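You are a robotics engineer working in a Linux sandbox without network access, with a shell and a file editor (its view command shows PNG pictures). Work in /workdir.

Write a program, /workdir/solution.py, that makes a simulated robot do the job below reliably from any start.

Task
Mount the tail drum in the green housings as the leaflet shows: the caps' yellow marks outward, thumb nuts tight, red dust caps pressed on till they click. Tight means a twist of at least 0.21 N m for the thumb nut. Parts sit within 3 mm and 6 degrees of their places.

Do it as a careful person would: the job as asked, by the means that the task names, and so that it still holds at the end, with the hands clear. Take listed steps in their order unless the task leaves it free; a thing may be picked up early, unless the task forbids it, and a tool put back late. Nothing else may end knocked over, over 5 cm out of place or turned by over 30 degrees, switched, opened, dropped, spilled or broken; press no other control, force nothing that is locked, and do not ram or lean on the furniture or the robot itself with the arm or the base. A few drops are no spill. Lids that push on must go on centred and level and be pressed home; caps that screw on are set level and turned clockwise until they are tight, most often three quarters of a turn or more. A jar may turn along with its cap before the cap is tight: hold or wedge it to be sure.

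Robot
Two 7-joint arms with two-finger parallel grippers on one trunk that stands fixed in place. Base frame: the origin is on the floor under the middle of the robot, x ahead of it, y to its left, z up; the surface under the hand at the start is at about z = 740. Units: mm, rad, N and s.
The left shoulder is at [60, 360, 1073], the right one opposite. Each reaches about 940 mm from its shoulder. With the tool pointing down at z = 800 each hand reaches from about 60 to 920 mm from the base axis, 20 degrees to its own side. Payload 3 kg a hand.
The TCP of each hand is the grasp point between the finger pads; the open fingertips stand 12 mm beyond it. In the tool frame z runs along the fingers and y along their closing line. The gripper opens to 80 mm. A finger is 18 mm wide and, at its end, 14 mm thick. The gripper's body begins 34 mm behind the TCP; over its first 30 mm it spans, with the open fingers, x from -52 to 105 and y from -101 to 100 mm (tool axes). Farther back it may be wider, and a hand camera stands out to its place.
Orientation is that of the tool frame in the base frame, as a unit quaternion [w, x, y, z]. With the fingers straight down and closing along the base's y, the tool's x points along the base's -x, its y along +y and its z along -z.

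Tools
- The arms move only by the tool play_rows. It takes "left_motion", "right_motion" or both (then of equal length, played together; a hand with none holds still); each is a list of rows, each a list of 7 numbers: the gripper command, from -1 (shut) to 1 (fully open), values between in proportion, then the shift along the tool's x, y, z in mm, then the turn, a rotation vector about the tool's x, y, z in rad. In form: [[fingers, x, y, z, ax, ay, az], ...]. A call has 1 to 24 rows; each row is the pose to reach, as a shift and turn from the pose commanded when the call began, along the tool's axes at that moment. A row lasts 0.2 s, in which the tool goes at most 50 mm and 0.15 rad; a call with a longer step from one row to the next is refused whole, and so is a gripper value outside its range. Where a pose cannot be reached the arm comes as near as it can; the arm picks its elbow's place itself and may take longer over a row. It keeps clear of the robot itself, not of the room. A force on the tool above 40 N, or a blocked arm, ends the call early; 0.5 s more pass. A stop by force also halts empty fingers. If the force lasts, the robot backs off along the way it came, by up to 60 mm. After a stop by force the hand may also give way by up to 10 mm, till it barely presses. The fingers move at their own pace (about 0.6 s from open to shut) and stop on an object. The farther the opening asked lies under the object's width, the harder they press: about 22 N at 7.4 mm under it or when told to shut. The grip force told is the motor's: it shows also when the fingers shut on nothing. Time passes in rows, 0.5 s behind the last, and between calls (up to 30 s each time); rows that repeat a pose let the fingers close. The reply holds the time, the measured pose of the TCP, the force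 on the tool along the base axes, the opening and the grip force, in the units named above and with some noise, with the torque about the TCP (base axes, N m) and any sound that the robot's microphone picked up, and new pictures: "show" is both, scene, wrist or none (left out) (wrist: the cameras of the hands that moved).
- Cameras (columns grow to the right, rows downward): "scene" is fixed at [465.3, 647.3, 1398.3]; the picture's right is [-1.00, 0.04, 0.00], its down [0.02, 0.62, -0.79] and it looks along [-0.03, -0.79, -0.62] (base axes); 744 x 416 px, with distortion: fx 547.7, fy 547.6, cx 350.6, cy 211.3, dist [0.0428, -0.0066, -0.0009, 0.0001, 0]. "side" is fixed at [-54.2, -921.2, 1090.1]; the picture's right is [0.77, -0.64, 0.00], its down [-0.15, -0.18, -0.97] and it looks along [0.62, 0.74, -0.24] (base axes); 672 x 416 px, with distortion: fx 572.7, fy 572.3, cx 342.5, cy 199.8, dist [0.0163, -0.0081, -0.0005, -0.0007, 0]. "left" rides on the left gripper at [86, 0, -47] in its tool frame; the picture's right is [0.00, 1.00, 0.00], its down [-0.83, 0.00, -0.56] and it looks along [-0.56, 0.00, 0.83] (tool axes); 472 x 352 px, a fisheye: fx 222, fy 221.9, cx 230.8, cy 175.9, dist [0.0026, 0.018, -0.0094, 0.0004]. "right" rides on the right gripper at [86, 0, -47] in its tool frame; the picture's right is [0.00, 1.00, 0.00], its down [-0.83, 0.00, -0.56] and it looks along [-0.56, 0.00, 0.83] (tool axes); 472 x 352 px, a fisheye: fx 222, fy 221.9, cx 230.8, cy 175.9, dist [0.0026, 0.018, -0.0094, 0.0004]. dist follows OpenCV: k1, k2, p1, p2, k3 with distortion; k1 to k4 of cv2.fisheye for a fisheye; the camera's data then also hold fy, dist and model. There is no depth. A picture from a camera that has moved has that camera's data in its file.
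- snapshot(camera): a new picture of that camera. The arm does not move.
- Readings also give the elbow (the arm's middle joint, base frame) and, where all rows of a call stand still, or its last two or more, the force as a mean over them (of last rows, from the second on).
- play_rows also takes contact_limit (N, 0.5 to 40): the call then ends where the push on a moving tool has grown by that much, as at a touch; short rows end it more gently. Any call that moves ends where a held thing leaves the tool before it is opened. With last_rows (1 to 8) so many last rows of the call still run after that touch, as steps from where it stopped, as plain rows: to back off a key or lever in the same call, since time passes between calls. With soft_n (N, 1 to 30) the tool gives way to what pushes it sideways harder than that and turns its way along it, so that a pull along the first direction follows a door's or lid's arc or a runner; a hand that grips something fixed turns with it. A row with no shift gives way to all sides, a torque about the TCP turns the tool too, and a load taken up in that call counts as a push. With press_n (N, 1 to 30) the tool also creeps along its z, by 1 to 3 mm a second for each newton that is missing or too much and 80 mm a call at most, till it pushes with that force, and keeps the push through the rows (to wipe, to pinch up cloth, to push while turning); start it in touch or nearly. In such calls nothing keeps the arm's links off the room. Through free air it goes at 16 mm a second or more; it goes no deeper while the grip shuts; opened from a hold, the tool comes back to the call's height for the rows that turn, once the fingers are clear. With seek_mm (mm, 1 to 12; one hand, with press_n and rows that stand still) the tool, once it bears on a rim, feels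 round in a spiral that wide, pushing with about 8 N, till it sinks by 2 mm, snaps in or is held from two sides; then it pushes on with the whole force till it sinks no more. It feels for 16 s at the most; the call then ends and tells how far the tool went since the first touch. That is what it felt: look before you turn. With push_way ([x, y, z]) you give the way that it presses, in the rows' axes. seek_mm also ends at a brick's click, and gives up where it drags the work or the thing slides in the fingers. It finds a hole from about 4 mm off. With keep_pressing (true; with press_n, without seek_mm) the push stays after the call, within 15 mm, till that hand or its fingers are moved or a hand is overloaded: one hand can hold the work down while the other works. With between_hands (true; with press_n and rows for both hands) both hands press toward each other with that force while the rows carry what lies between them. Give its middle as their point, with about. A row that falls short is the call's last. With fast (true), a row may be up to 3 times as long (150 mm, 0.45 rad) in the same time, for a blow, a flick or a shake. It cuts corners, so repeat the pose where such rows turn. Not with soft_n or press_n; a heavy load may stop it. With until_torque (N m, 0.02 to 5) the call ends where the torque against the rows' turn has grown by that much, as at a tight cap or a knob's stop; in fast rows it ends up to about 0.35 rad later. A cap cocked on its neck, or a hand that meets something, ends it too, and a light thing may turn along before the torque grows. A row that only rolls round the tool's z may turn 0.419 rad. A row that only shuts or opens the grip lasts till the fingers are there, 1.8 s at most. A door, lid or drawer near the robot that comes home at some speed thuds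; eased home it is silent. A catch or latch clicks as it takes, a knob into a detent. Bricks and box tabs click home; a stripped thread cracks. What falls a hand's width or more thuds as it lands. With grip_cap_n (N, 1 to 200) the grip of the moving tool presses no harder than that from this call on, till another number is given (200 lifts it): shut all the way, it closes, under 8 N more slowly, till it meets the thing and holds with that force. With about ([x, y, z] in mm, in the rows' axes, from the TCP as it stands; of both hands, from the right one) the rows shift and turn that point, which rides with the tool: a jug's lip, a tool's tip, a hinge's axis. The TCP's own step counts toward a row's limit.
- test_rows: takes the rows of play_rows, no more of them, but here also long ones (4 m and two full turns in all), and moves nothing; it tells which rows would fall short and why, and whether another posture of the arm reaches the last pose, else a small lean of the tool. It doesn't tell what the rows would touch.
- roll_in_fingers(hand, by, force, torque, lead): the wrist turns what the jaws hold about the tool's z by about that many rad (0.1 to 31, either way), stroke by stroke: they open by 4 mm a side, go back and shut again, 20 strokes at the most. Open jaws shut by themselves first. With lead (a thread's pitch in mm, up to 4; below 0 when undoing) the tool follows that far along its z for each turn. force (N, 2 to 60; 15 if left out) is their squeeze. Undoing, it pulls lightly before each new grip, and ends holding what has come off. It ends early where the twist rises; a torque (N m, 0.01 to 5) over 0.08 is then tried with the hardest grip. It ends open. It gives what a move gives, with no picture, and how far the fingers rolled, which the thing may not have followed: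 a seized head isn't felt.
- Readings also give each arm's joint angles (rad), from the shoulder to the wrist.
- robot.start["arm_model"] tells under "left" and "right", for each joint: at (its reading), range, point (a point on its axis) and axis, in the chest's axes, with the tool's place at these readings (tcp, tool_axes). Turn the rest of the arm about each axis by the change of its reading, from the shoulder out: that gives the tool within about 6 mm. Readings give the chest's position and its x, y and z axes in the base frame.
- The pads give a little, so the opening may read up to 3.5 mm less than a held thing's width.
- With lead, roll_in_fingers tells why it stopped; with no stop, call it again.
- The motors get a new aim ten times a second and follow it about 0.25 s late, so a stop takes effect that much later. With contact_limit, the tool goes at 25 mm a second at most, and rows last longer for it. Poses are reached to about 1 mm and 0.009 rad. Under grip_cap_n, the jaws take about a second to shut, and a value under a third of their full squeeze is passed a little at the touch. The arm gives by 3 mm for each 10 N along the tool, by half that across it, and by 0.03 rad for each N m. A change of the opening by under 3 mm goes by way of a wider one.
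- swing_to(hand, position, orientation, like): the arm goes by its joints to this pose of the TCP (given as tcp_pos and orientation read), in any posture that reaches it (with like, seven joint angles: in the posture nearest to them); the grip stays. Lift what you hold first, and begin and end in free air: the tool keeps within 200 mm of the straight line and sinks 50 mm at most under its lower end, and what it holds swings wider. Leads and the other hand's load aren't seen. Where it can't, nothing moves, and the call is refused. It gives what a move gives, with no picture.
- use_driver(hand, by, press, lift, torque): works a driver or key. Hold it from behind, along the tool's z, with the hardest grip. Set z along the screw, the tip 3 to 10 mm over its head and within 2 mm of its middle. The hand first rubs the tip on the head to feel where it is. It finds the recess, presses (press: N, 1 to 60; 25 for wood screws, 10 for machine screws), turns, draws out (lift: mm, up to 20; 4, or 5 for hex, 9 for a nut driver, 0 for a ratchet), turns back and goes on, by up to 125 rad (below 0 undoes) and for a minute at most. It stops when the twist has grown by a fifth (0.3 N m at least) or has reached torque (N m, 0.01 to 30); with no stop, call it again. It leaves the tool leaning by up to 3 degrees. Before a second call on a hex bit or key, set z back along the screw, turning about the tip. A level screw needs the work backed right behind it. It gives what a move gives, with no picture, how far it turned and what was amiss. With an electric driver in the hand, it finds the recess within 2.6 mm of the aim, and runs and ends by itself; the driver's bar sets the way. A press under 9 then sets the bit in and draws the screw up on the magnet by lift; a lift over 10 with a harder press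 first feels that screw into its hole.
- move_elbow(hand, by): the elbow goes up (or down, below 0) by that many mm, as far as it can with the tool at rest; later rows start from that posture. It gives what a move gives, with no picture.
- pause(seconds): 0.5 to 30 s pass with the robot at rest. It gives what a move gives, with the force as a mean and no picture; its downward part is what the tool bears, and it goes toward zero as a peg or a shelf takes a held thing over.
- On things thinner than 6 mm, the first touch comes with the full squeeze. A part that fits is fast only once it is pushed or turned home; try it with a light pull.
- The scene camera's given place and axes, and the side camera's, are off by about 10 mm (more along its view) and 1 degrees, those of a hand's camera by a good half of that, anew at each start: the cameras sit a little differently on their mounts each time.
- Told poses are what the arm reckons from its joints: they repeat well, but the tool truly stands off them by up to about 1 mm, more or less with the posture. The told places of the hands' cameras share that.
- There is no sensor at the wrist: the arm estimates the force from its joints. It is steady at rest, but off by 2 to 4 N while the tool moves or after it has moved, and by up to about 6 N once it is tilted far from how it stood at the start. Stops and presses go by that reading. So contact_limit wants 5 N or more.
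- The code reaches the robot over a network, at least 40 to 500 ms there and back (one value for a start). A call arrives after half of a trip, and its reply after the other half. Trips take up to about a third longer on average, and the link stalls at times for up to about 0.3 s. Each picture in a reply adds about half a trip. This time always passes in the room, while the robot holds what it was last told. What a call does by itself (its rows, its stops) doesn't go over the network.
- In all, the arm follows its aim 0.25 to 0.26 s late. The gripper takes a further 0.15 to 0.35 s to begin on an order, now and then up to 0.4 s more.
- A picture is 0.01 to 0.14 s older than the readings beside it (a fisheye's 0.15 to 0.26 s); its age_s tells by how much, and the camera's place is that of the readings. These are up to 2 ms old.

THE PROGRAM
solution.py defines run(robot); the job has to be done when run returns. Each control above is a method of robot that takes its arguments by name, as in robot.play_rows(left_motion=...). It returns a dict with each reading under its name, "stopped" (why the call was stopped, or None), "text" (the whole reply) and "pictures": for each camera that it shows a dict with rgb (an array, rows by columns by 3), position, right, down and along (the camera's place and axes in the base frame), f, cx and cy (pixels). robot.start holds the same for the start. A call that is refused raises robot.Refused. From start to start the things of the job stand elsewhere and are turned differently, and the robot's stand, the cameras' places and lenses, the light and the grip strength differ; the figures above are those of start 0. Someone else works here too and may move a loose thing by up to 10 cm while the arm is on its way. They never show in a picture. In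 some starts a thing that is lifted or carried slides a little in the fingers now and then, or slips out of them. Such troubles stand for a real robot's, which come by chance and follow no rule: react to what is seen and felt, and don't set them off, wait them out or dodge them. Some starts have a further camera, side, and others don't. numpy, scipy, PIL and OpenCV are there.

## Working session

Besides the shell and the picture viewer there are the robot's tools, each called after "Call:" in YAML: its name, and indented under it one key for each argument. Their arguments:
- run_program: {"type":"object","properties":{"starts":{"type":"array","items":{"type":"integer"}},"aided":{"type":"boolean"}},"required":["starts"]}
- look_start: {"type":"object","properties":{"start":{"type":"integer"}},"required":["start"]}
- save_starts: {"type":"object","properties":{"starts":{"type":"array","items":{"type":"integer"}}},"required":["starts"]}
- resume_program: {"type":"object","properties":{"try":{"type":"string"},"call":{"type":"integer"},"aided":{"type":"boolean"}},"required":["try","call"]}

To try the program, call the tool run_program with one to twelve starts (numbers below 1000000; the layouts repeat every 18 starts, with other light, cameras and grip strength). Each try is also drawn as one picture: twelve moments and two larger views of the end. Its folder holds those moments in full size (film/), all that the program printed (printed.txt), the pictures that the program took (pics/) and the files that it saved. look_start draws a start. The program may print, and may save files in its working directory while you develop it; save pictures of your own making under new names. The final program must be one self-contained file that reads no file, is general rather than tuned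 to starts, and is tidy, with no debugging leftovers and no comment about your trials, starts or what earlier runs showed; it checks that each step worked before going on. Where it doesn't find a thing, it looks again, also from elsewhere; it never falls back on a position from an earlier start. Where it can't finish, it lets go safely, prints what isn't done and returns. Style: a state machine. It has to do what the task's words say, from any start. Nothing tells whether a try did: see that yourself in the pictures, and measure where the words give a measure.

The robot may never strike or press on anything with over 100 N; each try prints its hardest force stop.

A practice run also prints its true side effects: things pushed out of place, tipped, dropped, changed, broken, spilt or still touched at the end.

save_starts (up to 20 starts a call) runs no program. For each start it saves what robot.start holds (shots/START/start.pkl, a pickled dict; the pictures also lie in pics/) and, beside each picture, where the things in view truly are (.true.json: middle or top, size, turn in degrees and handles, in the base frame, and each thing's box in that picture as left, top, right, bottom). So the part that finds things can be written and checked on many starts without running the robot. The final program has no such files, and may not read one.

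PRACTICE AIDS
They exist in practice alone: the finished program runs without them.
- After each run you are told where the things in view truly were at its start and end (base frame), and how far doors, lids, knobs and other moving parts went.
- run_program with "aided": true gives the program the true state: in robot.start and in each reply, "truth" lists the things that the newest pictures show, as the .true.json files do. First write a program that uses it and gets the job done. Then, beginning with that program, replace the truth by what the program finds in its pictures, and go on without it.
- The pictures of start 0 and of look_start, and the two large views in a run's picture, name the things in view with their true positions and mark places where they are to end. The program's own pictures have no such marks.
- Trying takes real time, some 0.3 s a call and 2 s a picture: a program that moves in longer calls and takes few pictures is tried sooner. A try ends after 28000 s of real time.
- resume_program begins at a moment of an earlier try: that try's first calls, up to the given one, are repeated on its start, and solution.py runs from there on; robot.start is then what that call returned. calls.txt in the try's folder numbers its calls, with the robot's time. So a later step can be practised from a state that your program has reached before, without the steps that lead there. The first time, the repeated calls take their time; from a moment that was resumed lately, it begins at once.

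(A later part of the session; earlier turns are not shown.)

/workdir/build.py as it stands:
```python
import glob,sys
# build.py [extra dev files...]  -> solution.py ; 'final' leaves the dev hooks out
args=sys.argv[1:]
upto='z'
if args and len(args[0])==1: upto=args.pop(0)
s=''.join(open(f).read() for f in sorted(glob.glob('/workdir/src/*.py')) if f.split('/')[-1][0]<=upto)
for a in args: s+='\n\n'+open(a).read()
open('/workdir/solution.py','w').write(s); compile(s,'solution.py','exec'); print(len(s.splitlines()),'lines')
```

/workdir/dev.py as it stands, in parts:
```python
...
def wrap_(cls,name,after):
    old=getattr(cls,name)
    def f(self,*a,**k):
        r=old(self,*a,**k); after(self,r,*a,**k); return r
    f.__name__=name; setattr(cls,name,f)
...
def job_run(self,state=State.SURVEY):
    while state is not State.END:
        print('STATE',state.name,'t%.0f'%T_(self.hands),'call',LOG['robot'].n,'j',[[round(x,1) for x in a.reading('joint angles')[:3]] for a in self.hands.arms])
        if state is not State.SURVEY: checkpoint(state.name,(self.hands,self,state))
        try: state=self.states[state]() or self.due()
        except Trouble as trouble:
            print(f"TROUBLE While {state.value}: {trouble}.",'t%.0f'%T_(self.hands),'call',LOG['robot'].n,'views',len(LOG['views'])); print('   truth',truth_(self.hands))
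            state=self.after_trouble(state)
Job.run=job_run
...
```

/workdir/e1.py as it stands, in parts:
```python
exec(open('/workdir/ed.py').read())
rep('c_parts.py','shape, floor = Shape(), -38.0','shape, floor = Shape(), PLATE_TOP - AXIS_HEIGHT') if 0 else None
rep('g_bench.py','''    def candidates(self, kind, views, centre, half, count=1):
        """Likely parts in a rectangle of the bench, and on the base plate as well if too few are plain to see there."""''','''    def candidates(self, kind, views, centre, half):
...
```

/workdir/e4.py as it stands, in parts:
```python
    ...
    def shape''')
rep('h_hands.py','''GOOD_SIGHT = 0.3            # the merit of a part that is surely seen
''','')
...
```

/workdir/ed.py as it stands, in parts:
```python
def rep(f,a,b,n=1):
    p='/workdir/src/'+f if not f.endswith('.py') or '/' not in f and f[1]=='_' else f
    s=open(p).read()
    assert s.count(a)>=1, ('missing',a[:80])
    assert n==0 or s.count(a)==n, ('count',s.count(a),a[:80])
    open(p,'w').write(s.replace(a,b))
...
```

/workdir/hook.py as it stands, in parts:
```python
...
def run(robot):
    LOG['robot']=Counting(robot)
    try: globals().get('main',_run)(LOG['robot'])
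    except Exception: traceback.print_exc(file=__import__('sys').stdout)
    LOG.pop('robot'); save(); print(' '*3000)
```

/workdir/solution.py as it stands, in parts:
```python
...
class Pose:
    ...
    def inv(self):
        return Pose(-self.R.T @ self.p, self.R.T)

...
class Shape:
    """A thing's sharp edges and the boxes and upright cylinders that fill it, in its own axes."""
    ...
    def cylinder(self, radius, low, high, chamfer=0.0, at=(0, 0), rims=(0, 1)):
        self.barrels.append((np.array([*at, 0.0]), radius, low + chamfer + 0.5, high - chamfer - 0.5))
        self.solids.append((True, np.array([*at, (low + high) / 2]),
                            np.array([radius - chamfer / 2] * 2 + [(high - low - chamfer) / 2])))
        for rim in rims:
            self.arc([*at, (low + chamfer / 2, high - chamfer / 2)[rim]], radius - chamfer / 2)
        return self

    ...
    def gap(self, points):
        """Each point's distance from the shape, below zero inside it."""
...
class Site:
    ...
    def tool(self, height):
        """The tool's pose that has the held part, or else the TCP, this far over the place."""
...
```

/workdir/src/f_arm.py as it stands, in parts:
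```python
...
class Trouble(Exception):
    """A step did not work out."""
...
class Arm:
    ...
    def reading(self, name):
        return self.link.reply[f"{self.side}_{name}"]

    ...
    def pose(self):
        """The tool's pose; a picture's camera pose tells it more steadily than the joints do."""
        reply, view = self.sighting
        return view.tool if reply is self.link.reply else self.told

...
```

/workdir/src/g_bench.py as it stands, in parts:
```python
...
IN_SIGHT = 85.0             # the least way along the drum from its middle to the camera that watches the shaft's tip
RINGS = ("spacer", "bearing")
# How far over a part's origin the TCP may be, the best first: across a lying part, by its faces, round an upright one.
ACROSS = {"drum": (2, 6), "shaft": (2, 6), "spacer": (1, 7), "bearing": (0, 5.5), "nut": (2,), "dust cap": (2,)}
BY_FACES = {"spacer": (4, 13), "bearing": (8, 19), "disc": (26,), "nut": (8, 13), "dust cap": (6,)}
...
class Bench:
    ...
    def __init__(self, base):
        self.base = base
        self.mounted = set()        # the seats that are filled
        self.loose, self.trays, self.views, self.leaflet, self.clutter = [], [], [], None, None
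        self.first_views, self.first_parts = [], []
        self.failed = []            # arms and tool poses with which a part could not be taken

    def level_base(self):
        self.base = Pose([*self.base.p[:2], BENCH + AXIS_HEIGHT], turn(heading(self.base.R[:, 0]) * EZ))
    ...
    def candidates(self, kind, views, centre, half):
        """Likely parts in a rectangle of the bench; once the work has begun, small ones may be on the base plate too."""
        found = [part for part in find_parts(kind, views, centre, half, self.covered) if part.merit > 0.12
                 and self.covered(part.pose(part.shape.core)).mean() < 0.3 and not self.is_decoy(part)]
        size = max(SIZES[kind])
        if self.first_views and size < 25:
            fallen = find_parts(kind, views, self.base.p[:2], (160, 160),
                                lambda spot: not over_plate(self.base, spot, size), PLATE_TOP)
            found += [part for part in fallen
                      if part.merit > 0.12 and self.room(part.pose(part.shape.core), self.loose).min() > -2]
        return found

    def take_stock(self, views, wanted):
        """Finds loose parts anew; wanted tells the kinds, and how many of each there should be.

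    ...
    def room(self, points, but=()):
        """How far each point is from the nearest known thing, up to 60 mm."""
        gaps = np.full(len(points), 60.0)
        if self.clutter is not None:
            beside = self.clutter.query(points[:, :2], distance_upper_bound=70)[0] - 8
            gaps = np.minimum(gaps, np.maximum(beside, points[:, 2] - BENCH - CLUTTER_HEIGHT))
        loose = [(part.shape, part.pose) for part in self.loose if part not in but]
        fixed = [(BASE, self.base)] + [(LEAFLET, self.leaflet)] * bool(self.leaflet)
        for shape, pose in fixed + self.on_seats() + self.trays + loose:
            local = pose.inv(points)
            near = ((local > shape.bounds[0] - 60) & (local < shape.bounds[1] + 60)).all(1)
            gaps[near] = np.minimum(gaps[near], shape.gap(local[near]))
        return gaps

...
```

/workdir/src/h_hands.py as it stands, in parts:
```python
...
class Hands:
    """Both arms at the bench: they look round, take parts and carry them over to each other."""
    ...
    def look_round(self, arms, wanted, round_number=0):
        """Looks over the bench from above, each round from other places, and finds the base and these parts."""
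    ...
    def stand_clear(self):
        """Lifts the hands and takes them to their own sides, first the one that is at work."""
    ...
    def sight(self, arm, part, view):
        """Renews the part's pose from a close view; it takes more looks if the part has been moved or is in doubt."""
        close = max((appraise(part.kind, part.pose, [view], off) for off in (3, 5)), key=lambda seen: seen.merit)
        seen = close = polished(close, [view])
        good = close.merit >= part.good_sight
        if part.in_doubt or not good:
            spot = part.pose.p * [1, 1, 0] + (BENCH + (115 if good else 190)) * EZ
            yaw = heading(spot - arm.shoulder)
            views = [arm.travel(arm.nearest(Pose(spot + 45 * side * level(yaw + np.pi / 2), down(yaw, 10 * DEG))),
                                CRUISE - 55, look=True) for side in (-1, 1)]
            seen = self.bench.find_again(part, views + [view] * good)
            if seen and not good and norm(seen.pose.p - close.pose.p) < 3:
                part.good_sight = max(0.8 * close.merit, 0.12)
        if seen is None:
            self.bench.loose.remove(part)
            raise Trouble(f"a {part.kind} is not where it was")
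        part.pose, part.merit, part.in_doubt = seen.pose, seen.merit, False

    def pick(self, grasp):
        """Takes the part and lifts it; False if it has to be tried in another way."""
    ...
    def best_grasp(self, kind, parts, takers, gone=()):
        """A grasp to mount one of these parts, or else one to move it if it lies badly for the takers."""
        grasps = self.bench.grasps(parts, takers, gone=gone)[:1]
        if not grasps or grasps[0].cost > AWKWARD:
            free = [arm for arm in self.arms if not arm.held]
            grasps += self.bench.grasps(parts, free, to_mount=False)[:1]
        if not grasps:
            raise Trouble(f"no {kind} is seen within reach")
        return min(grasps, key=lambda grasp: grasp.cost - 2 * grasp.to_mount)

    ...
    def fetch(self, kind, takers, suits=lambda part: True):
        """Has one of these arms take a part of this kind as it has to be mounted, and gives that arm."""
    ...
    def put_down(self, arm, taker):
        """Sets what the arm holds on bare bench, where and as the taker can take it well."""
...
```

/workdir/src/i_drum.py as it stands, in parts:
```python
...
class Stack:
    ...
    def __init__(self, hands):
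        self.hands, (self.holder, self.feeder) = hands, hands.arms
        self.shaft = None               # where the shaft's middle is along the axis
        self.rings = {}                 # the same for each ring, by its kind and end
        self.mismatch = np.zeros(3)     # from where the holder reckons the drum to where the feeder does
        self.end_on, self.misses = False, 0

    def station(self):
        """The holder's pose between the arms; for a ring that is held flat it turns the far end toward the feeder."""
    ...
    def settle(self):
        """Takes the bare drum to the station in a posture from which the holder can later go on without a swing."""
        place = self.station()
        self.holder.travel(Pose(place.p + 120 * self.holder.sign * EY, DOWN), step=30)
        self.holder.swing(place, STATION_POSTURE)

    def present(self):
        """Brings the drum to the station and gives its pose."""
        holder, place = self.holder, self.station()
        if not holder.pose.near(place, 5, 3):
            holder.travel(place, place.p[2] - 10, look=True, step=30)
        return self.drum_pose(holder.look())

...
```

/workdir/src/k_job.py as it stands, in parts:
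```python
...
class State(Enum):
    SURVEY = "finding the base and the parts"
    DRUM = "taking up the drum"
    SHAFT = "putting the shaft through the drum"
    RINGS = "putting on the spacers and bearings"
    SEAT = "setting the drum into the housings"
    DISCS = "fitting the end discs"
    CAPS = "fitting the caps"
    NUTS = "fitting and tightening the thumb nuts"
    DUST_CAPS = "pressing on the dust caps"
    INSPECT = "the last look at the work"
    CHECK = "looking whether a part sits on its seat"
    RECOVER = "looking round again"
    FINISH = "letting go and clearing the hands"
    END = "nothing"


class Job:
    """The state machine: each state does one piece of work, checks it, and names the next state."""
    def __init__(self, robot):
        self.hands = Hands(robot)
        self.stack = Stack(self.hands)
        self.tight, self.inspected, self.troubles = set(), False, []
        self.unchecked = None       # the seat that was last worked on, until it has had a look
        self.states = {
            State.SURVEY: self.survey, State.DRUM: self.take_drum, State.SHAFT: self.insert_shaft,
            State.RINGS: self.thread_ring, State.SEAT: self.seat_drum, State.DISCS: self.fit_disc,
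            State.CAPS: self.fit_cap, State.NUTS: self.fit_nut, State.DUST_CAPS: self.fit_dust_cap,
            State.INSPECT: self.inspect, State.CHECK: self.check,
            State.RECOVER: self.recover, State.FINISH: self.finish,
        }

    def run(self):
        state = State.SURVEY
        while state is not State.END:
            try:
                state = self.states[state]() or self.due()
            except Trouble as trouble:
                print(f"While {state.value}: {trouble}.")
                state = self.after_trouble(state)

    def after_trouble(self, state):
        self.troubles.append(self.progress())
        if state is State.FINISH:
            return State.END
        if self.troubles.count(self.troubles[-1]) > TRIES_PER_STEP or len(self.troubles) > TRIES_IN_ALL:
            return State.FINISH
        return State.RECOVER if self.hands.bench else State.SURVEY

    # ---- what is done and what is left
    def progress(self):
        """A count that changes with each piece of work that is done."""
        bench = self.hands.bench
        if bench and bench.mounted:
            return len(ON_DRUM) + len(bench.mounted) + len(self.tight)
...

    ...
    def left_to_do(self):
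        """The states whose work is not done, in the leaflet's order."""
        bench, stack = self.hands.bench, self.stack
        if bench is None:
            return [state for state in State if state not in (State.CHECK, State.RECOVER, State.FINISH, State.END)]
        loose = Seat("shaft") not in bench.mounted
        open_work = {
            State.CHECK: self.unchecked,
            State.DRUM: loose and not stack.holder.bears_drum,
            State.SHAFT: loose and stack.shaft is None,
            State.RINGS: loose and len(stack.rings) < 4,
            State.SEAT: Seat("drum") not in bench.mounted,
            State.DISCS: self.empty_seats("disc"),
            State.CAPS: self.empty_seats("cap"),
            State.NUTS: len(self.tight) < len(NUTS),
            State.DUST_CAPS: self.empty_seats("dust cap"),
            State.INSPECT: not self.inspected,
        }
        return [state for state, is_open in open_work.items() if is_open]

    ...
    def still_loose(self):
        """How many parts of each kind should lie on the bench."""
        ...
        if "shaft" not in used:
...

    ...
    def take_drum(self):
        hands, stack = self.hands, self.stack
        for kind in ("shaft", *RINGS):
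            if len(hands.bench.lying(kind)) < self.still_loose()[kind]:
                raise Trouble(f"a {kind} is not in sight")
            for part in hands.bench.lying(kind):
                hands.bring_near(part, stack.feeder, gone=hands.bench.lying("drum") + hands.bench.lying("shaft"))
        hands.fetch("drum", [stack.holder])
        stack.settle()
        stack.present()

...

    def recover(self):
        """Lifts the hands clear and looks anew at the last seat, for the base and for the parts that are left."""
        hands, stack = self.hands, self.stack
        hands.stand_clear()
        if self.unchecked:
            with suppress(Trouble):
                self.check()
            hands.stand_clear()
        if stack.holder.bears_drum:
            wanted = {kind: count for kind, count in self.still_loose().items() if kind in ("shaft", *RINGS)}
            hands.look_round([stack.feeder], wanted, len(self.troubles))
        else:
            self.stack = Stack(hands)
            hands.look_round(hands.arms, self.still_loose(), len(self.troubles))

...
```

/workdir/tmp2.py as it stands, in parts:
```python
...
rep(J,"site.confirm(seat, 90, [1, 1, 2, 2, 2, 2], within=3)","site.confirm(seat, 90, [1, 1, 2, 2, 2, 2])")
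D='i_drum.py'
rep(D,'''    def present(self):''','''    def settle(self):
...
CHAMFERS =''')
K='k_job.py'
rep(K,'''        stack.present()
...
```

```bash
cd /workdir; cat src/f_arm.py
```

```text
# ---------------------------------------------------------------- the arms

DOWN = np.diag([-1.0, 1.0, -1.0])
CRUISE = BENCH + 170        # height of the tool between places
HOVER = 70.0                # how far back from a grasp the hand looks at it
PLAY = 4.5                  # between an open finger and what it is to take
TOUCH = 7.0                 # the push that counts as a touch, in N
FULL_STRETCH, CRAMPED = 716.0, 178.0    # the limits of the way from the shoulder to the wrist
UPRIGHT_POSTURE = [0.0, -0.2, 0.0, 2.4, 0.0, 1.0, -0.5]
HAND_BODY = np.vstack([hand_shape(40.0).cloud[::23], CAMERA_BODY.cloud[::11], Shape().cylinder(50, -230, -110).cloud[::47]])


class Trouble(Exception):
    """A step did not work out."""


def down(yaw, pitch=0.0, roll=0.0):
    """A tool pointing down; with no yaw its camera is on the robot's side."""
    return turn(yaw * EZ) @ turn(pitch * EY) @ turn(roll * EX) @ DOWN


def between(start, goal, step=45.0, angle=0.14):
    """Poses on the straight way to the goal, one for each row."""
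    shift, spin = goal.p - start.p, rotvec_of(goal.R @ start.R.T)
    count = int(max(norm(shift) / step, norm(spin) / angle)) + 1
    return [start.nudged(np.concatenate([shift, spin]) * k / count) for k in range(1, count + 1)]


class Link:
    """The line to the robot, and its latest reply."""

    def __init__(self, robot):
        self.robot, self.reply, self.sounds = robot, robot.start, ""
        self.arms, self.base, self.leaflet = [Arm(self, side) for side in HANDS], None, None

    @property
    def snapped(self):
        return "snap" in self.sounds or "click" in self.sounds

    def ask(self, control, **arguments):
        try:
            return getattr(self.robot, control)(**arguments)
        except self.robot.Refused as refusal:
            raise Trouble(f"the robot refused a call: {refusal}") from None

    def call(self, control, **arguments):
        self.reply = self.ask(control, **arguments)
        self.sounds += " ".join(line for line in self.reply["text"].splitlines() if line.startswith("heard"))
        return self.reply

    def play(self, paths, look=False, **options):
        """Takes each arm through its poses, together; gives the arms' views at the end if asked."""
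        count = max(map(len, paths.values())) + 2 * look
        paths = {arm: path + path[-1:] * (count - len(path)) for arm, path in paths.items()}
        origins = {arm: arm.pose for arm in paths}
        for first in range(0, count, 24):
            motions = {f"{arm.side}_motion": arm.rows(origins[arm], path[first:first + 24])
                       for arm, path in paths.items()}
            show = {"show": "wrist"} if look and first + 24 >= count else {}
            self.call("play_rows", **motions, **show, **options)
            for arm in self.arms:
                arm.mind_load()
            if self.reply["stopped"] and not options:
                raise Trouble(f"a move was {self.reply['stopped']}")
            if self.reply["stopped"]:
                break
            origins = {arm: path[first:first + 24][-1] for arm, path in paths.items()}
        return [arm.look() for arm in paths] if look else None


class Arm:
    """One arm with its gripper and camera."""

    def __init__(self, link, side):
        self.link, self.side = link, side
        self.sign = 1 if side == "left" else -1
        chest = Pose(link.reply["chest position"], np.array(link.reply["chest axes"]).T)
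        self.shoulder = chest([60, 360 * self.sign, 0])
        self.home = Pose([380, 450 * self.sign, BENCH + 270], down(-20 * DEG * self.sign))
        self.grip, self.held, self.held_width, self.ready_to_mount = 1.0, None, 0.0, False
        self.mounts, self.camera_error = [], Pose()
        self.sighting = None, None

    def reading(self, name):
        return self.link.reply[f"{self.side}_{name}"]

    @property
    def told(self):
        return Pose(self.reading("tcp_pos"), Rotation.from_quat(np.roll(self.reading("orientation"), -1)).as_matrix())

    @property
    def pose(self):
        """The tool's pose; a picture's camera pose tells it more steadily than the joints do."""
        reply, view = self.sighting
        return view.tool if reply is self.link.reply else self.told

    @property
    def width(self):
        return self.reading("gripper_width")

    @property
    def mount(self):
        """The camera's told pose in the tool's axes."""
        turns = Rotation.from_matrix([mount.R for mount in self.mounts])
        return Pose(np.mean([mount.p for mount in self.mounts], 0), turns.mean().as_matrix())

    def look(self):
        """The view from where the hand is now."""
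        reply = self.link.reply
        if self.sighting[0] is not reply:
            pictures = reply.get("pictures") or {}
            if self.side not in pictures:
                pictures = self.link.ask("snapshot", camera=self.side)["pictures"]
            view = View(pictures[self.side])
            if len(self.mounts) < 24:
                self.mounts.append(self.told.inv @ view.told)
            view.pose, view.tool = view.told @ self.camera_error, view.told @ self.mount.inv
            view.base, view.screens = self.link.base, [(hand_shape(self.width), view.tool)]
            if self.held:
                view.screens.append((self.held.shape, view.tool @ self.held.pose))
            self.sighting = reply, view
        return self.sighting[1]

    def rows(self, origin, poses):
        steps = [origin.inv @ pose for pose in poses]
        return [[float(x) for x in (self.grip, *step.p, *rotvec_of(step.R))] for step in steps]

    def spare_yaw(self, tool):
        """The tool's yaw, counted from the middle of the range that the wrist has at this place."""
        return wrap(heading(-tool.R[:, 0]) - heading(tool.p - self.shoulder) + self.sign * 45 * DEG)

    def wrist(self, tool):
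        """Where the wrist must be for this tool pose, as seen from the shoulder."""
        flange = tool([0, 0, -207]) - self.shoulder
        return flange - 88 * unit(flange - flange @ tool.axis * tool.axis)

    def stretch(self, tool):
        return norm(self.wrist(tool))

    def elbow_room(self, tool):
        return norm(self.wrist(tool)[:2])

    def reaches(self, tool):
        return self.stretch(tool) < FULL_STRETCH and self.elbow_room(tool) > CRAMPED and abs(self.spare_yaw(tool)) < 155 * DEG

    def strain(self, tool):
        """A cost for a grasp near an end of the arm's reach or its wrist's range, the other arm or the leaflet."""
        poses = [tool, tool @ Pose(-HOVER * EZ)]
        if not all(map(self.reaches, poses)):
            return np.inf
        from_other_shoulder = norm((self.wrist(tool) + 720 * self.sign * EY)[:2])
        return (3 * ramp(max(map(self.stretch, poses)), 670, FULL_STRETCH)
                + 3 * ramp(min(map(self.elbow_room, poses)), 220, CRAMPED) + (self.spare_yaw(tool) / 2) ** 2
                + 4 * ramp(-self.sign * poses[1].p[1], 180, 330) + 6 * ramp(from_other_shoulder, 260, 200)
                + max(0, 12 - self.leaflet_gap(poses)))

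    def nearest(self, tool):
        """This tool pose, drawn toward the shoulder or away from it until it is within easy reach."""
        outward = 5 * unit((tool.p - self.shoulder) * [1, 1, 0])
        while self.stretch(tool) > FULL_STRETCH - 20:
            tool = tool.shifted(-outward)
        while self.elbow_room(tool) < CRAMPED + 50:
            tool = tool.shifted(outward)
        return tool

    def way(self, start, goal, step=45.0):
        """Poses on a straight line to the goal, turning the way round that the wrist allows."""
        yaws = [heading(-tool.R[:, 0]) for tool in (start, goal)]
        wound = self.sign * (self.reading("joint angles")[6] + 45 * DEG)
        swing = (self.spare_yaw(goal) - wound - wrap(self.spare_yaw(start) - wound)
                 + wrap(heading(goal.p - self.shoulder) - heading(start.p - self.shoulder)))
        first, last = (turn(-yaw * EZ) @ tool.R for yaw, tool in zip(yaws, (start, goal)))
        lean = rotvec_of(last @ first.T)
        count = int(max(norm(goal.p - start.p) / step, (abs(swing) + norm(lean)) / 0.14)) + 1
        return [Pose(start.p + (goal.p - start.p) * share, turn((yaws[0] + swing * share) * EZ) @ turn(lean * share) @ first)
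                for share in np.arange(1, count + 1) / count]

    def leaflet_gap(self, tools):
        """How near the hand comes to the leaflet in these poses."""
        leaflet = self.link.leaflet
        return min(LEAFLET.gap((leaflet.inv @ tool)(HAND_BODY)).min() for tool in tools) if leaflet else np.inf

    def route(self, goal, height=CRUISE, step=45.0):
        """Poses that go up to a safe height, across and down to the goal; higher if the leaflet is in the way."""
        start = self.pose
        for top in height + np.array([0, 40, 80, 120]):
            rise, above = (tool.shifted(EZ * max(0, top - tool.p[2])) for tool in (start, goal))
            across = self.way(rise, above, step)
            if self.leaflet_gap(across) > min(20, self.leaflet_gap([rise, above]) - 3):
                break
        return between(start, rise, step) * int(top > start.p[2]) + across + between(above, goal, step) * int(top > goal.p[2])

    def can_go(self, path):
        """Whether the robot finds this way clear of its joints' ends and of itself."""
        rows = np.array(self.rows(self.pose, path[::-(len(path) // 24 + 1)][::-1]))
        for before, spin in zip(rows[:, 4:], rows[1:, 4:]):
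            if norm(spin - before) > np.pi:
                spin -= 2 * np.pi * unit(spin)
        return "every row is in reach" in self.link.ask("test_rows", **{f"{self.side}_motion": rows.tolist()})["text"]

    def swing(self, goal, posture):
        """Goes to the goal by the joints and ends in about this posture, if the robot finds a way."""
        orientation = np.roll(Rotation.from_matrix(goal.R).as_quat(), 1)
        with suppress(Trouble):
            self.link.call("swing_to", hand=self.side, position=goal.p.tolist(), orientation=orientation.tolist(),
                           like=[float(angle) for angle in posture])
        self.mind_load()

    def unwind(self):
        """Sets the elbow upright again, up in free air, once the first and third joints have crept round."""
        joints = self.reading("joint angles")
        if abs(joints[0] - joints[2]) > 1.1 and self.pose.axis[2] < -0.85 and not self.bears_drum:
            self.rise(CRUISE + 50)
            self.swing(self.pose, [*UPRIGHT_POSTURE[:6], joints[6]])

    def plan(self, goal, height=CRUISE, step=45.0, onward=()):
        """A route that the arm can follow, if need be from a fresh posture at home, or None."""
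        self.unwind()
        while True:
            for top in (height, height - 35):
                path = self.route(goal, top, step)
                if self.can_go(path + list(onward)):
                    return path
            if self.bears_drum or self.pose.near(self.home, 5, 3):
                return None
            self.play(self.route(self.home, min(height, max(self.pose.p[2], height - 35))))
            self.swing(self.home, UPRIGHT_POSTURE)
            if not self.pose.near(self.home, 5, 3):
                return None

    def play(self, path, look=False, **options):
        views = self.link.play({self: path}, look, **options)
        return views[0] if look else None

    def move(self, goal, step=45.0, look=False, **options):
        return self.play(between(self.pose, goal, step), look, **options)

    def travel(self, goal, height=CRUISE, look=False, step=45.0):
        view = self.play(self.plan(goal, height, step) or self.route(goal, height, step), look)
        if not self.pose.near(goal, 10, 6):
            raise Trouble(f"the {self.side} hand did not get to where it was sent")
        return view

    def rise(self, height=CRUISE):
        """Lifts the tool straight up out of the work."""
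        if self.pose.p[2] < height - 5:
            self.move(self.pose.shifted((height - self.pose.p[2]) * EZ), step=25)

    def feel(self, goal, force=TOUCH, look=False, slack=3.0):
        """Moves slowly to the goal, but no farther than to a push of this force.

        The force is only estimated, so a stop well short of the goal counts when it comes twice at the same place.
        """
        left = np.inf
        while True:
            view = self.move(goal, 5, look, contact_limit=force)
            was, left = left, norm(goal.p - self.pose.p)
            if not self.link.reply["stopped"] or left < slack or was - left < 1.5:
                return view
            self.move(self.pose.shifted(3 * unit(self.pose.p - goal.p)))

    def set_opening(self, opening):
        self.grip = float(np.clip(opening / 40 - 1, -1, 1))

    def fingers(self, opening, look=False):
        """Opens or shuts the fingers with the tool at rest."""
        self.set_opening(opening)
        return self.play([self.pose] * 2, look)

    def holds(self, kind):
        return bool(self.held) and self.held.kind == kind

    @property
    def bears_drum(self):
        """Whether it holds the drum as it is to be mounted, with whatever is on it."""
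        return self.holds("drum") and self.ready_to_mount

    def take_up(self, part, to_mount):
        """Notes that the fingers hold this part; its pose is in the tool's axes."""
        self.held, self.held_width, self.ready_to_mount = part, self.width, to_mount

    def let_go(self, play=PLAY):
        self.held = None
        self.fingers(self.width + 1 + 2 * play)

    def mind_load(self):
        if self.held and self.width < self.held_width - 4:
            kind, self.held = self.held.kind, None
            with suppress(Trouble):
                self.fingers(self.held_width + 2 * PLAY)
            raise Trouble(f"the {kind} slipped out of the fingers")

    def check_hold(self, view, screens=()):
        """The held part's pose in the tool's axes as this view shows it, allowing for a slide in the fingers.

        One picture tells little about the depth of a small plain part, so it is taken to slide only toward the fingertips.
        """
        held, tool = self.held, view.tool
        view.screens = view.screens[:1]
        best = fit(held.shape, tool @ held.pose, [view], [0.4, 0.6, 0.4, 0.1, 0.5, 0.1], tool.R, screens, (3, 2, 1.5, 1.5))
        if best.support < 0.85 * held.merit:
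            plain = held.kind in ("disc", "nut", "dust cap")
            tilts = (0, -8, 8, -16, 16) + (-24, 24, -32, 32) * (held.kind == "shaft")
            slides = [(0, tilt) for tilt in tilts] + [(-2.5, 0), (2.5, 0)] * (not plain)
            guesses = [tool @ held.pose.nudged(np.array([aside, 0, drop, 0, tilt * DEG, 0]))
                       for drop in (-3, 0, 3, 6, 9) for aside, tilt in slides]
            slid = max((fit(held.shape, guess, [view], [0.3 if plain else 2.5, 0.6, 2.5, 0.1, 5, 0.1], tool.R, screens)
                        for guess in guesses), key=lambda result: result.support)
            if slid.support > best.support + 0.1:
                best, held.pose = slid, tool.inv @ slid.pose
            held.merit = max(best.support, 0.5)
        view.screens.append((held.shape, best.pose))
        return tool.inv @ best.pose
```

```bash
cd /workdir; cp -r src src_bak14; cat > e2.py <<'E'
exec(open('/workdir/ed.py').read())
rep('f_arm.py','''    """A step did not work out."""
''','''    """A step did not work out."""


class Lost(Trouble):
    """A part is not to be found, or not within reach."""
''')
rep('h_hands.py','raise Trouble(f"a {part.kind} is not where it was")','raise Lost(f"a {part.kind} is not where it was")')
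rep('h_hands.py','raise Trouble(f"no {kind} is seen within reach")','raise Lost(f"no {kind} is seen within reach")')
rep('g_bench.py','''RINGS = ("spacer", "bearing")
''','''RINGS = ("spacer", "bearing")
LADEN_DRUM = Shape().cylinder(28, -90, 90)      # the room that the drum takes with its shaft and rings
''')
rep('g_bench.py','''        self.failed = []            # arms and tool poses with which a part could not be taken
''','''        self.failed = []            # arms and tool poses with which a part could not be taken
        self.laden = None           # the drum, if it has been set down with the shaft in it
''')
rep('g_bench.py','''self.loose).min() > -2]
        return found
''','''self.loose).min() > -2]
        if self.laden in self.loose and kind in RINGS:
            found = [part for part in found if LADEN_DRUM.gap(self.laden.pose.inv(part.pose.p)) > 5]
        return found
''')
rep('g_bench.py','loose = [(part.shape, part.pose) for part in self.loose if part not in but]','loose = [(LADEN_DRUM if part is self.laden else part.shape, part.pose) for part in self.loose if part not in but]')
rep('i_drum.py','''        self.end_on, self.misses = False, 0
''','''        self.end_on, self.misses = False, 0
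        self.lengthwise = None          # the holder's x when it parked the drum
''')
rep('i_drum.py','''    def present(self):
''','''    def park(self):
        """Sets the drum down with all that is on it, which frees the holder."""
        self.hands.put_down(self.holder, self.holder)
        if self.shaft is not None:
            self.hands.bench.laden, self.lengthwise = self.hands.bench.loose[-1], self.holder.pose.R[:, 0]

    @property
    def parked(self):
        return self.hands.bench.laden in self.hands.bench.loose

    def take_up_again(self):
        """Takes the parked drum the same way round as it was held before."""
        hands, holder = self.hands, self.holder
        if holder.held:
            hands.put_down(holder, self.feeder)
        for _ in range(6):
            grasps = [grasp for grasp in hands.bench.grasps([hands.bench.laden], [holder])
                      if grasp.tool.R[:, 0] @ self.lengthwise > 0]
            if grasps and hands.pick(grasps[0]):
                return
        raise Trouble("the drum could not be taken up again")

    def present(self):
''')
rep('k_job.py','''    RECOVER = "looking round again"
''','''    PARK = "setting the drum down to look for a part with both hands"
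    RECOVER = "looking round again"
''')
rep('k_job.py','''        self.unchecked = None       # the seat that was last worked on, until it has had a look
''','''        self.unchecked = None       # the seat that was last worked on, until it has had a look
        self.vain_searches = 0      # how many of the latest troubles were about a part that was not found
''')
rep('k_job.py','State.INSPECT: self.inspect, State.CHECK: self.check,','State.INSPECT: self.inspect, State.CHECK: self.check, State.PARK: self.park,')
rep('k_job.py','state = self.after_trouble(state)','state = self.after_trouble(state, trouble)')
rep('k_job.py','''    def after_trouble(self, state):
        self.troubles.append(self.progress())
''','''    def after_trouble(self, state, trouble):
        same_step = self.troubles[-1:] == [self.progress()]
        self.vain_searches = self.vain_searches * same_step + 1 if isinstance(trouble, Lost) else 0
        self.troubles.append(self.progress())
''')
rep('k_job.py','''        return State.RECOVER if self.hands.bench else State.SURVEY
''','''        if state in (State.SHAFT, State.RINGS) and self.vain_searches == 2 and self.stack.holder.bears_drum:
            return State.PARK
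        return State.RECOVER if self.hands.bench else State.SURVEY
''')
rep('k_job.py','''            return [state for state in State if state not in (State.CHECK, State.RECOVER, State.FINISH, State.END)]
''','''            return list(itertools.takewhile(lambda state: state is not State.CHECK, State))
''')
rep('k_job.py','''        hands.fetch("drum", [stack.holder])
        stack.settle()
''','''        if stack.parked:
            stack.take_up_again()
        else:
            hands.fetch("drum", [stack.holder])
            stack.settle()
''')
rep('k_job.py','''    def recover(self):
''','''    def park(self):
        self.hands.stand_clear()
        self.stack.park()
        return State.RECOVER

    def recover(self):
''')
rep('k_job.py','''        if stack.holder.bears_drum:
            wanted = {kind: count for kind, count in self.still_loose().items() if kind in ("shaft", *RINGS)}
            hands.look_round([stack.feeder], wanted, len(self.troubles))
''','''        if stack.holder.bears_drum or stack.parked:
            wanted = {kind: count for kind, count in self.still_loose().items() if kind in ("shaft", *RINGS)}
            hands.look_round([arm for arm in hands.arms if not arm.bears_drum], wanted, len(self.troubles))
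''')
E
python e2.py; sed -i 's/state=self.after_trouble(state)/state=self.after_trouble(state,trouble)/' dev.py
cat > cfg6.py <<'E'
def main(robot):
    J=Job(robot); H=J.hands
    near=Hands.bring_near
    Hands.bring_near=lambda s,p,*a,**k: near(s,p,*a,**k) if J.stack.parked and p.kind=='spacer' else None
    at=Job.after_trouble
    def after(s,state,t):
        r=at(s,state,t)
        if isinstance(t,Lost) and state is State.RINGS and len(s.troubles)==1: return State.PARK
        return State.END if len(s.troubles)>2 else r
    Job.after_trouble=after
    due=Job.due
    Job.due=lambda s: State.END if len(s.stack.rings)>=2 else due(s)
    wrap_(Stack,'present',lambda s,r: print('   station joints',s.holder.reading('joint angles')))
    J.run(); print('END',J.stack.rings,J.stack.shaft)
E
python build.py hook.py dev.py cfg6.py; python -c "import ast;ast.parse(open('solution.py').read())"; head -3 runs/070_start103/calls.txt; cat hook.py | head -50
```

```text
2650 lines
1 1.4 s play_rows
2 5.2 s play_rows
3 7.1 s play_rows
# ---- development hooks
import pickle, time, traceback, re
np.set_printoptions(precision=2,suppress=True,linewidth=170)
LOG={'views':[],'notes':[],'calls':0}
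def pz(p): return (p.p.copy(),p.R.copy())
_look=Arm.look
def look(self):
    new=self.sighting[0] is not self.link.reply
    v=_look(self)
    if new:
        v.n=len(LOG['views'])
        LOG['views'].append(dict(side=self.side,call=LOG['calls'],jpg=cv2.imencode('.png',v.rgb.astype(np.uint8))[1],told=pz(v.told),pose=pz(v.pose),tool=pz(v.tool),width=self.width,focal=v.focal,centre=v.centre,dist=v.dist))
    return v
Arm.look=look
_call=Link.call
def call(self,control,**a):
    r=_call(self,control,**a)
    extra=[l for l in r['text'].split('\n') if l and not l.startswith(('left_','right_','time_s','chest','left joints','right joints','pictures','stops so far'))]
    if r['stopped'] or extra or control=='swing_to': print('   [%d t%.0f]'%(LOG['calls'],r['time_s']),control,(r['stopped'] or '').replace('the force on the tool changed by as much as was asked','TOUCH').split(';')[0],[e[:200] for e in extra if not r['stopped'] or r['stopped'] not in e])
    return r
Link.call=call
_fit=fit
def fit(shape,guess,views,*a,**k):
    f=_fit(shape,guess,views,*a,**k)
    name=[n for n,s in SHAPES.items() if s is shape] or ['base' if shape is BASE else '?']
    if LOG.get('on',True): LOG['notes'].append((name[0],[getattr(v,'n',-1) for v in views],pz(guess),pz(f.pose),f.support,f.count))
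    return f
def save(): pickle.dump(LOG,open('log.pkl','wb'))
_ch=Arm.check_hold
def check_hold(self,view,screens=()):
    k=self.held.pose; LOG['on']=False; h=_ch(self,view,screens); LOG['on']=True
    r=fit(self.held.shape,view.tool@h,[View.bare(view)],[2.5,1,2.5,.3,3,.5],view.tool.R,screens,reaches=(2,1.5)); f=view.tool.inv@r.pose
    if self.held.kind!='drum' or k is not self.held.pose: print('   hold v%d'%view.n,self.held.kind,'SLID' if k is not self.held.pose else '',k.p,'firm',h.p-k.p,'free',f.p-k.p,'ax',(h.axis*np.sign(h.axis@k.axis)-k.axis)/DEG,'%.2f'%r.support)
    return h
Arm.check_hold=check_hold
import copy
def bare(v): w=copy.copy(v); w.screens=v.screens[:1]; return w
View.bare=staticmethod(bare)
_pick=Hands.pick
def pick(self,g):
    p=g.part.pose; ok=_pick(self,g); print('pick',g.arm.side,g.part.kind,'cost %.1f'%g.cost,ok,g.part.pose.p,'moved',g.part.pose.p-p.p,'merit %.2f'%g.part.merit,'w',g.arm.width,g.arm.held and g.arm.held.pose.p,'t%.0f'%self.link.reply['time_s']); return ok
Hands.pick=pick
import io,os
class Counting:
    def __init__(s,r): s.r=r; s.n=0
    def __getattr__(s,k):
        v=getattr(s.r,k)
        if k in('start','Refused'): return v
        def f(**a):
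            s.n+=1; LOG['calls']=s.n; return v(**a)
```

Call:
resume_program:
  try: "070_start103"
  call: 1

```text
start 103: the program ran to its end; ended at 385 s after 172 calls; force stops 0; side effects: tail drum is still touched; picture: runs/072_start103/film.png
truly, at the start (base frame, mm): tail drum middle [461.0, 111.0, 786.0], turned -85.0 degrees; drum shaft middle [474.0, -48.0, 768.0], turned -85.0 degrees; brass spacer middle [665.0, 331.0, 753.0], turned -43.0 degrees; ball bearing middle [452.0, 381.0, 760.0], turned -17.0 degrees; end disc middle [463.0, 243.0, 780.0], turned -101.0 degrees; housing cap middle [640.0, 206.0, 763.0], turned 89.0 degrees; brass spacer middle [390.0, -82.0, 753.0], turned 1.0 degrees; ball bearing middle [585.0, -313.0, 760.0], turned 102.0 degrees; end disc middle [485.0, -352.0, 780.0], turned -66.0 degrees; housing cap middle [604.0, -171.0, 763.0], turned -20.0 degrees; dust cap middle [593.0, 379.0, 748.0], turned -32.0 degrees; thumb nut middle [783.0, 247.0, 747.0], turned 48.0 degrees; thumb nut middle [724.0, 96.0, 747.0], turned 142.0 degrees; dust cap middle [467.0, -194.0, 748.0], turned -54.0 degrees; thumb nut middle [602.0, -266.0, 747.0], turned 1.0 degrees; thumb nut middle [674.0, -200.0, 747.0], turned 176.0 degrees
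truly, at the end (base frame, mm): tail drum middle [510.0, -1.0, 985.0], turned 0.0 degrees; drum shaft middle [501.0, -1.0, 984.0], turned 180.0 degrees; brass spacer middle [561.0, -1.0, 984.0], turned 0.0 degrees; ball bearing middle [452.0, 381.0, 760.0], turned -17.0 degrees; end disc middle [463.0, 243.0, 780.0], turned -101.0 degrees; housing cap middle [640.0, 206.0, 763.0], turned 89.0 degrees; brass spacer middle [459.0, -1.0, 984.0], turned 0.0 degrees; ball bearing middle [585.0, -313.0, 760.0], turned 102.0 degrees; end disc middle [485.0, -352.0, 780.0], turned -66.0 degrees; housing cap middle [604.0, -171.0, 763.0], turned -20.0 degrees; dust cap middle [593.0, 379.0, 748.0], turned -32.0 degrees; thumb nut middle [783.0, 247.0, 747.0], turned 48.0 degrees; thumb nut middle [724.0, 96.0, 747.0], turned 142.0 degrees; dust cap middle [467.0, -194.0, 748.0], turned -54.0 degrees; thumb nut middle [602.0, -266.0, 747.0], turned 1.0 degrees; thumb nut middle [674.0, -200.0, 747.0], turned 176.0 degrees
```

```bash
cd /workdir; python build.py; d=$(ls -d runs/072* | tail -1); echo $d; grep -vE "^   (hold|\[|base|aim|near|tip)" $d/printed.txt | cut -c1-230 | tail -60
```

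```text
2494 lines
runs/072_start103
STATE SURVEY t1 call 0 j [[0.2, -0.2, 0.1], [0.2, -0.2, 0.0]]
calib [array([-4.27, -0.06, -8.13]), array([-1.38,  0.67,  4.31])]
stock [609.62  18.82 784.01] drum(460,110,786)0.58 shaft(473,-50,767)0.54 spacer(665,329,753)0.57 spacer(389,-84,752)0.49 bearing(584,-314,759)0.62 bearing(452,379,759)0.61 disc(462,241,779)0.66 disc(484,-353,779)0.62 cap(640,205,
STATE DRUM t44 call 14 j [[0.1, -0.0, 0.4], [-0.0, -0.1, 0.1]]
pick left drum cost 1.0 True [461.65 109.58 786.43] moved [ 1.01 -0.59 -0.12] merit 0.64 w 55.2 [0.63 0.   6.13] t89
   SWING left [509.8  -0.2 984.9] [-0.222, 0.353, 0.604, 2.311, 1.787, 1.225, -1.105]
   station joints [-0.222, 0.353, 0.604, 2.311, 1.787, 1.225, -1.105]
STATE SHAFT t96 call 26 j [[-0.2, 0.4, 0.6], [-0.1, -0.6, -0.1]]
pick right shaft cost 1.3 True [473.35 -49.17 767.52] moved [-0.22  1.03 -0.24] merit 0.57 w 15.2 [-0.95  0.    4.9 ] t112
   station joints [-0.201, 0.349, 0.581, 2.309, 1.794, 1.239, -1.11]
STATE RINGS t139 call 46 j [[-0.2, 0.4, 0.6], [-0.1, 0.1, 0.3]]
   station joints [-0.201, 0.351, 0.581, 2.309, 1.792, 1.237, -1.115]
pick right spacer cost 0.6 True [389.04 -83.04 753.03] moved [-0.26  1.1   0.14] merit 0.52 w 24.8 [0.31 0.   1.82] t162
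   station joints [-0.183, 0.346, 0.564, 2.309, 1.792, 1.243, -1.101]
   rings {('spacer', -1): -51.0}
STATE RINGS t185 call 72 j [[-0.2, 0.3, 0.6], [0.0, 0.1, 0.2]]
TROUBLE While putting on the spacers and bearings: no spacer is seen within reach. t185 call 73 views 48
   truth 
STATE PARK t185 call 73 j [[-0.2, 0.3, 0.6], [0.0, 0.1, 0.2]]
FERRY put down drum [757.22 315.17 768.  ]
STATE RECOVER t206 call 83 j [[-0.1, 0.7, 0.2], [-0.5, -0.6, 0.2]]
stock [609.43  18.36 784.05] disc(462,241,779)0.66 disc(484,-353,779)0.62 cap(640,205,739)0.63 cap(602,-172,739)0.61 nut(601,-267,747)0.71 nut(673,-201,747)0.64 nut(781,245,747)0.60 nut(723,94,747)0.58 dust cap(593,378,747)0.67 du
STATE DRUM t218 call 88 j [[0.2, 0.1, 0.2], [-0.5, -0.0, 0.6]]
   SWING right [ 524.  -330.4  999.4] [-0.538, -0.016, 0.593, 2.238, 0.026, 1.18, 0.045]
pick left spacer cost 1.0 True [665.62 329.91 753.07] moved [ 0.21 -0.21  0.02] merit 0.50 w 25.1 [-1.09  0.    3.86] t244
FERRY put down spacer [ 517.94 -226.29  752.84]
AGAIN drum [757.22 315.17 768.  ] -> (array([756.71, 314.16, 767.87]), array([ 0.5 , -0.86, -0.  ]), 0.54)
pick left drum cost 0.0 False [756.71 314.16 767.87] moved [-0.51 -1.01 -0.13] merit 0.54 w 65.1 None t273
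pick left drum cost 0.0 True [756.8  314.14 767.79] moved [ 0.09 -0.02 -0.08] merit 0.50 w 55.2 [-0.68  0.    1.66] t286
   station joints [-0.197, 0.347, 0.579, 2.309, 1.791, 1.232, -1.101]
STATE RINGS t293 call 123 j [[-0.2, 0.3, 0.6], [-0.5, -0.6, 0.2]]
   SWING right [ 531.4 -268.   960.4] [0.185, 0.042, 0.009, 2.293, -0.012, 0.984, -0.08]
AGAIN spacer [ 517.94 -226.29  752.84] -> (array([ 517.01, -231.83,  752.9 ]), array([-1.  ,  0.01,  0.  ]), 0.59)
pick right spacer cost 0.3 False [ 517.01 -231.83  752.9 ] moved [-0.93 -5.54  0.06] merit 0.59 w 34.7 None t306
pick right spacer cost 0.3 True [ 516.89 -231.74  752.95] moved [-0.11  0.1   0.04] merit 0.50 w 24.8 [0.19 0.   2.28] t318
TROUBLE While putting on the spacers and bearings: the spacer slipped out of the fingers. t323 call 141 views 72
   truth 
STATE RECOVER t323 call 141 j [[-0.2, 0.3, 0.6], [0.3, -0.1, -0.1]]
stock [608.1   18.8  784.08] disc(462,241,779)0.66 disc(484,-353,779)0.62 cap(640,205,739)0.63 cap(602,-172,739)0.61 nut(601,-267,747)0.71 nut(673,-201,747)0.64 nut(781,245,747)0.60 nut(723,94,747)0.58 dust cap(593,378,747)0.67 du
STATE RINGS t333 call 146 j [[-0.4, 0.3, 0.4], [0.1, -0.3, -0.0]]
AGAIN spacer [ 530.59 -240.83  752.9 ] -> (array([ 530.96, -239.99,  753.02]), array([-0.96,  0.29,  0.  ]), 0.45)
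pick right spacer cost 2.2 False [ 530.96 -239.99  753.02] moved [0.37 0.84 0.12] merit 0.45 w 35.0 None t350
pick right spacer cost 1.4 True [ 530.76 -240.2   752.98] moved [-0.2  -0.21 -0.04] merit 0.45 w 24.8 [0.51 0.   5.96] t364
   station joints [-0.183, 0.34, 0.564, 2.313, 1.794, 1.239, -1.101]
   rings {('spacer', -1): -51.0, ('spacer', 1): 50.6}
END {('spacer', -1): np.float64(-50.98003678708892), ('spacer', 1): np.float64(50.56704409064804)} -8.75
                                                                                                                                                                                                                                      
```

```bash
cd /workdir; python build.py; cp solution.py v/final_e.py; python -c "import solution; print('ok', solution.run)"; awk 'length>130' solution.py | wc -l; grep -nE "LOG|pickle|open\(|wrap_|truth|/tmp|checkpoint" solution.py; diff v/final_d.py solution.py | grep -c '^[<>]'; pgrep -fa python | head
```

```text
2494 lines
ok <function run at 0x7f671115b4c0>
0
67
```

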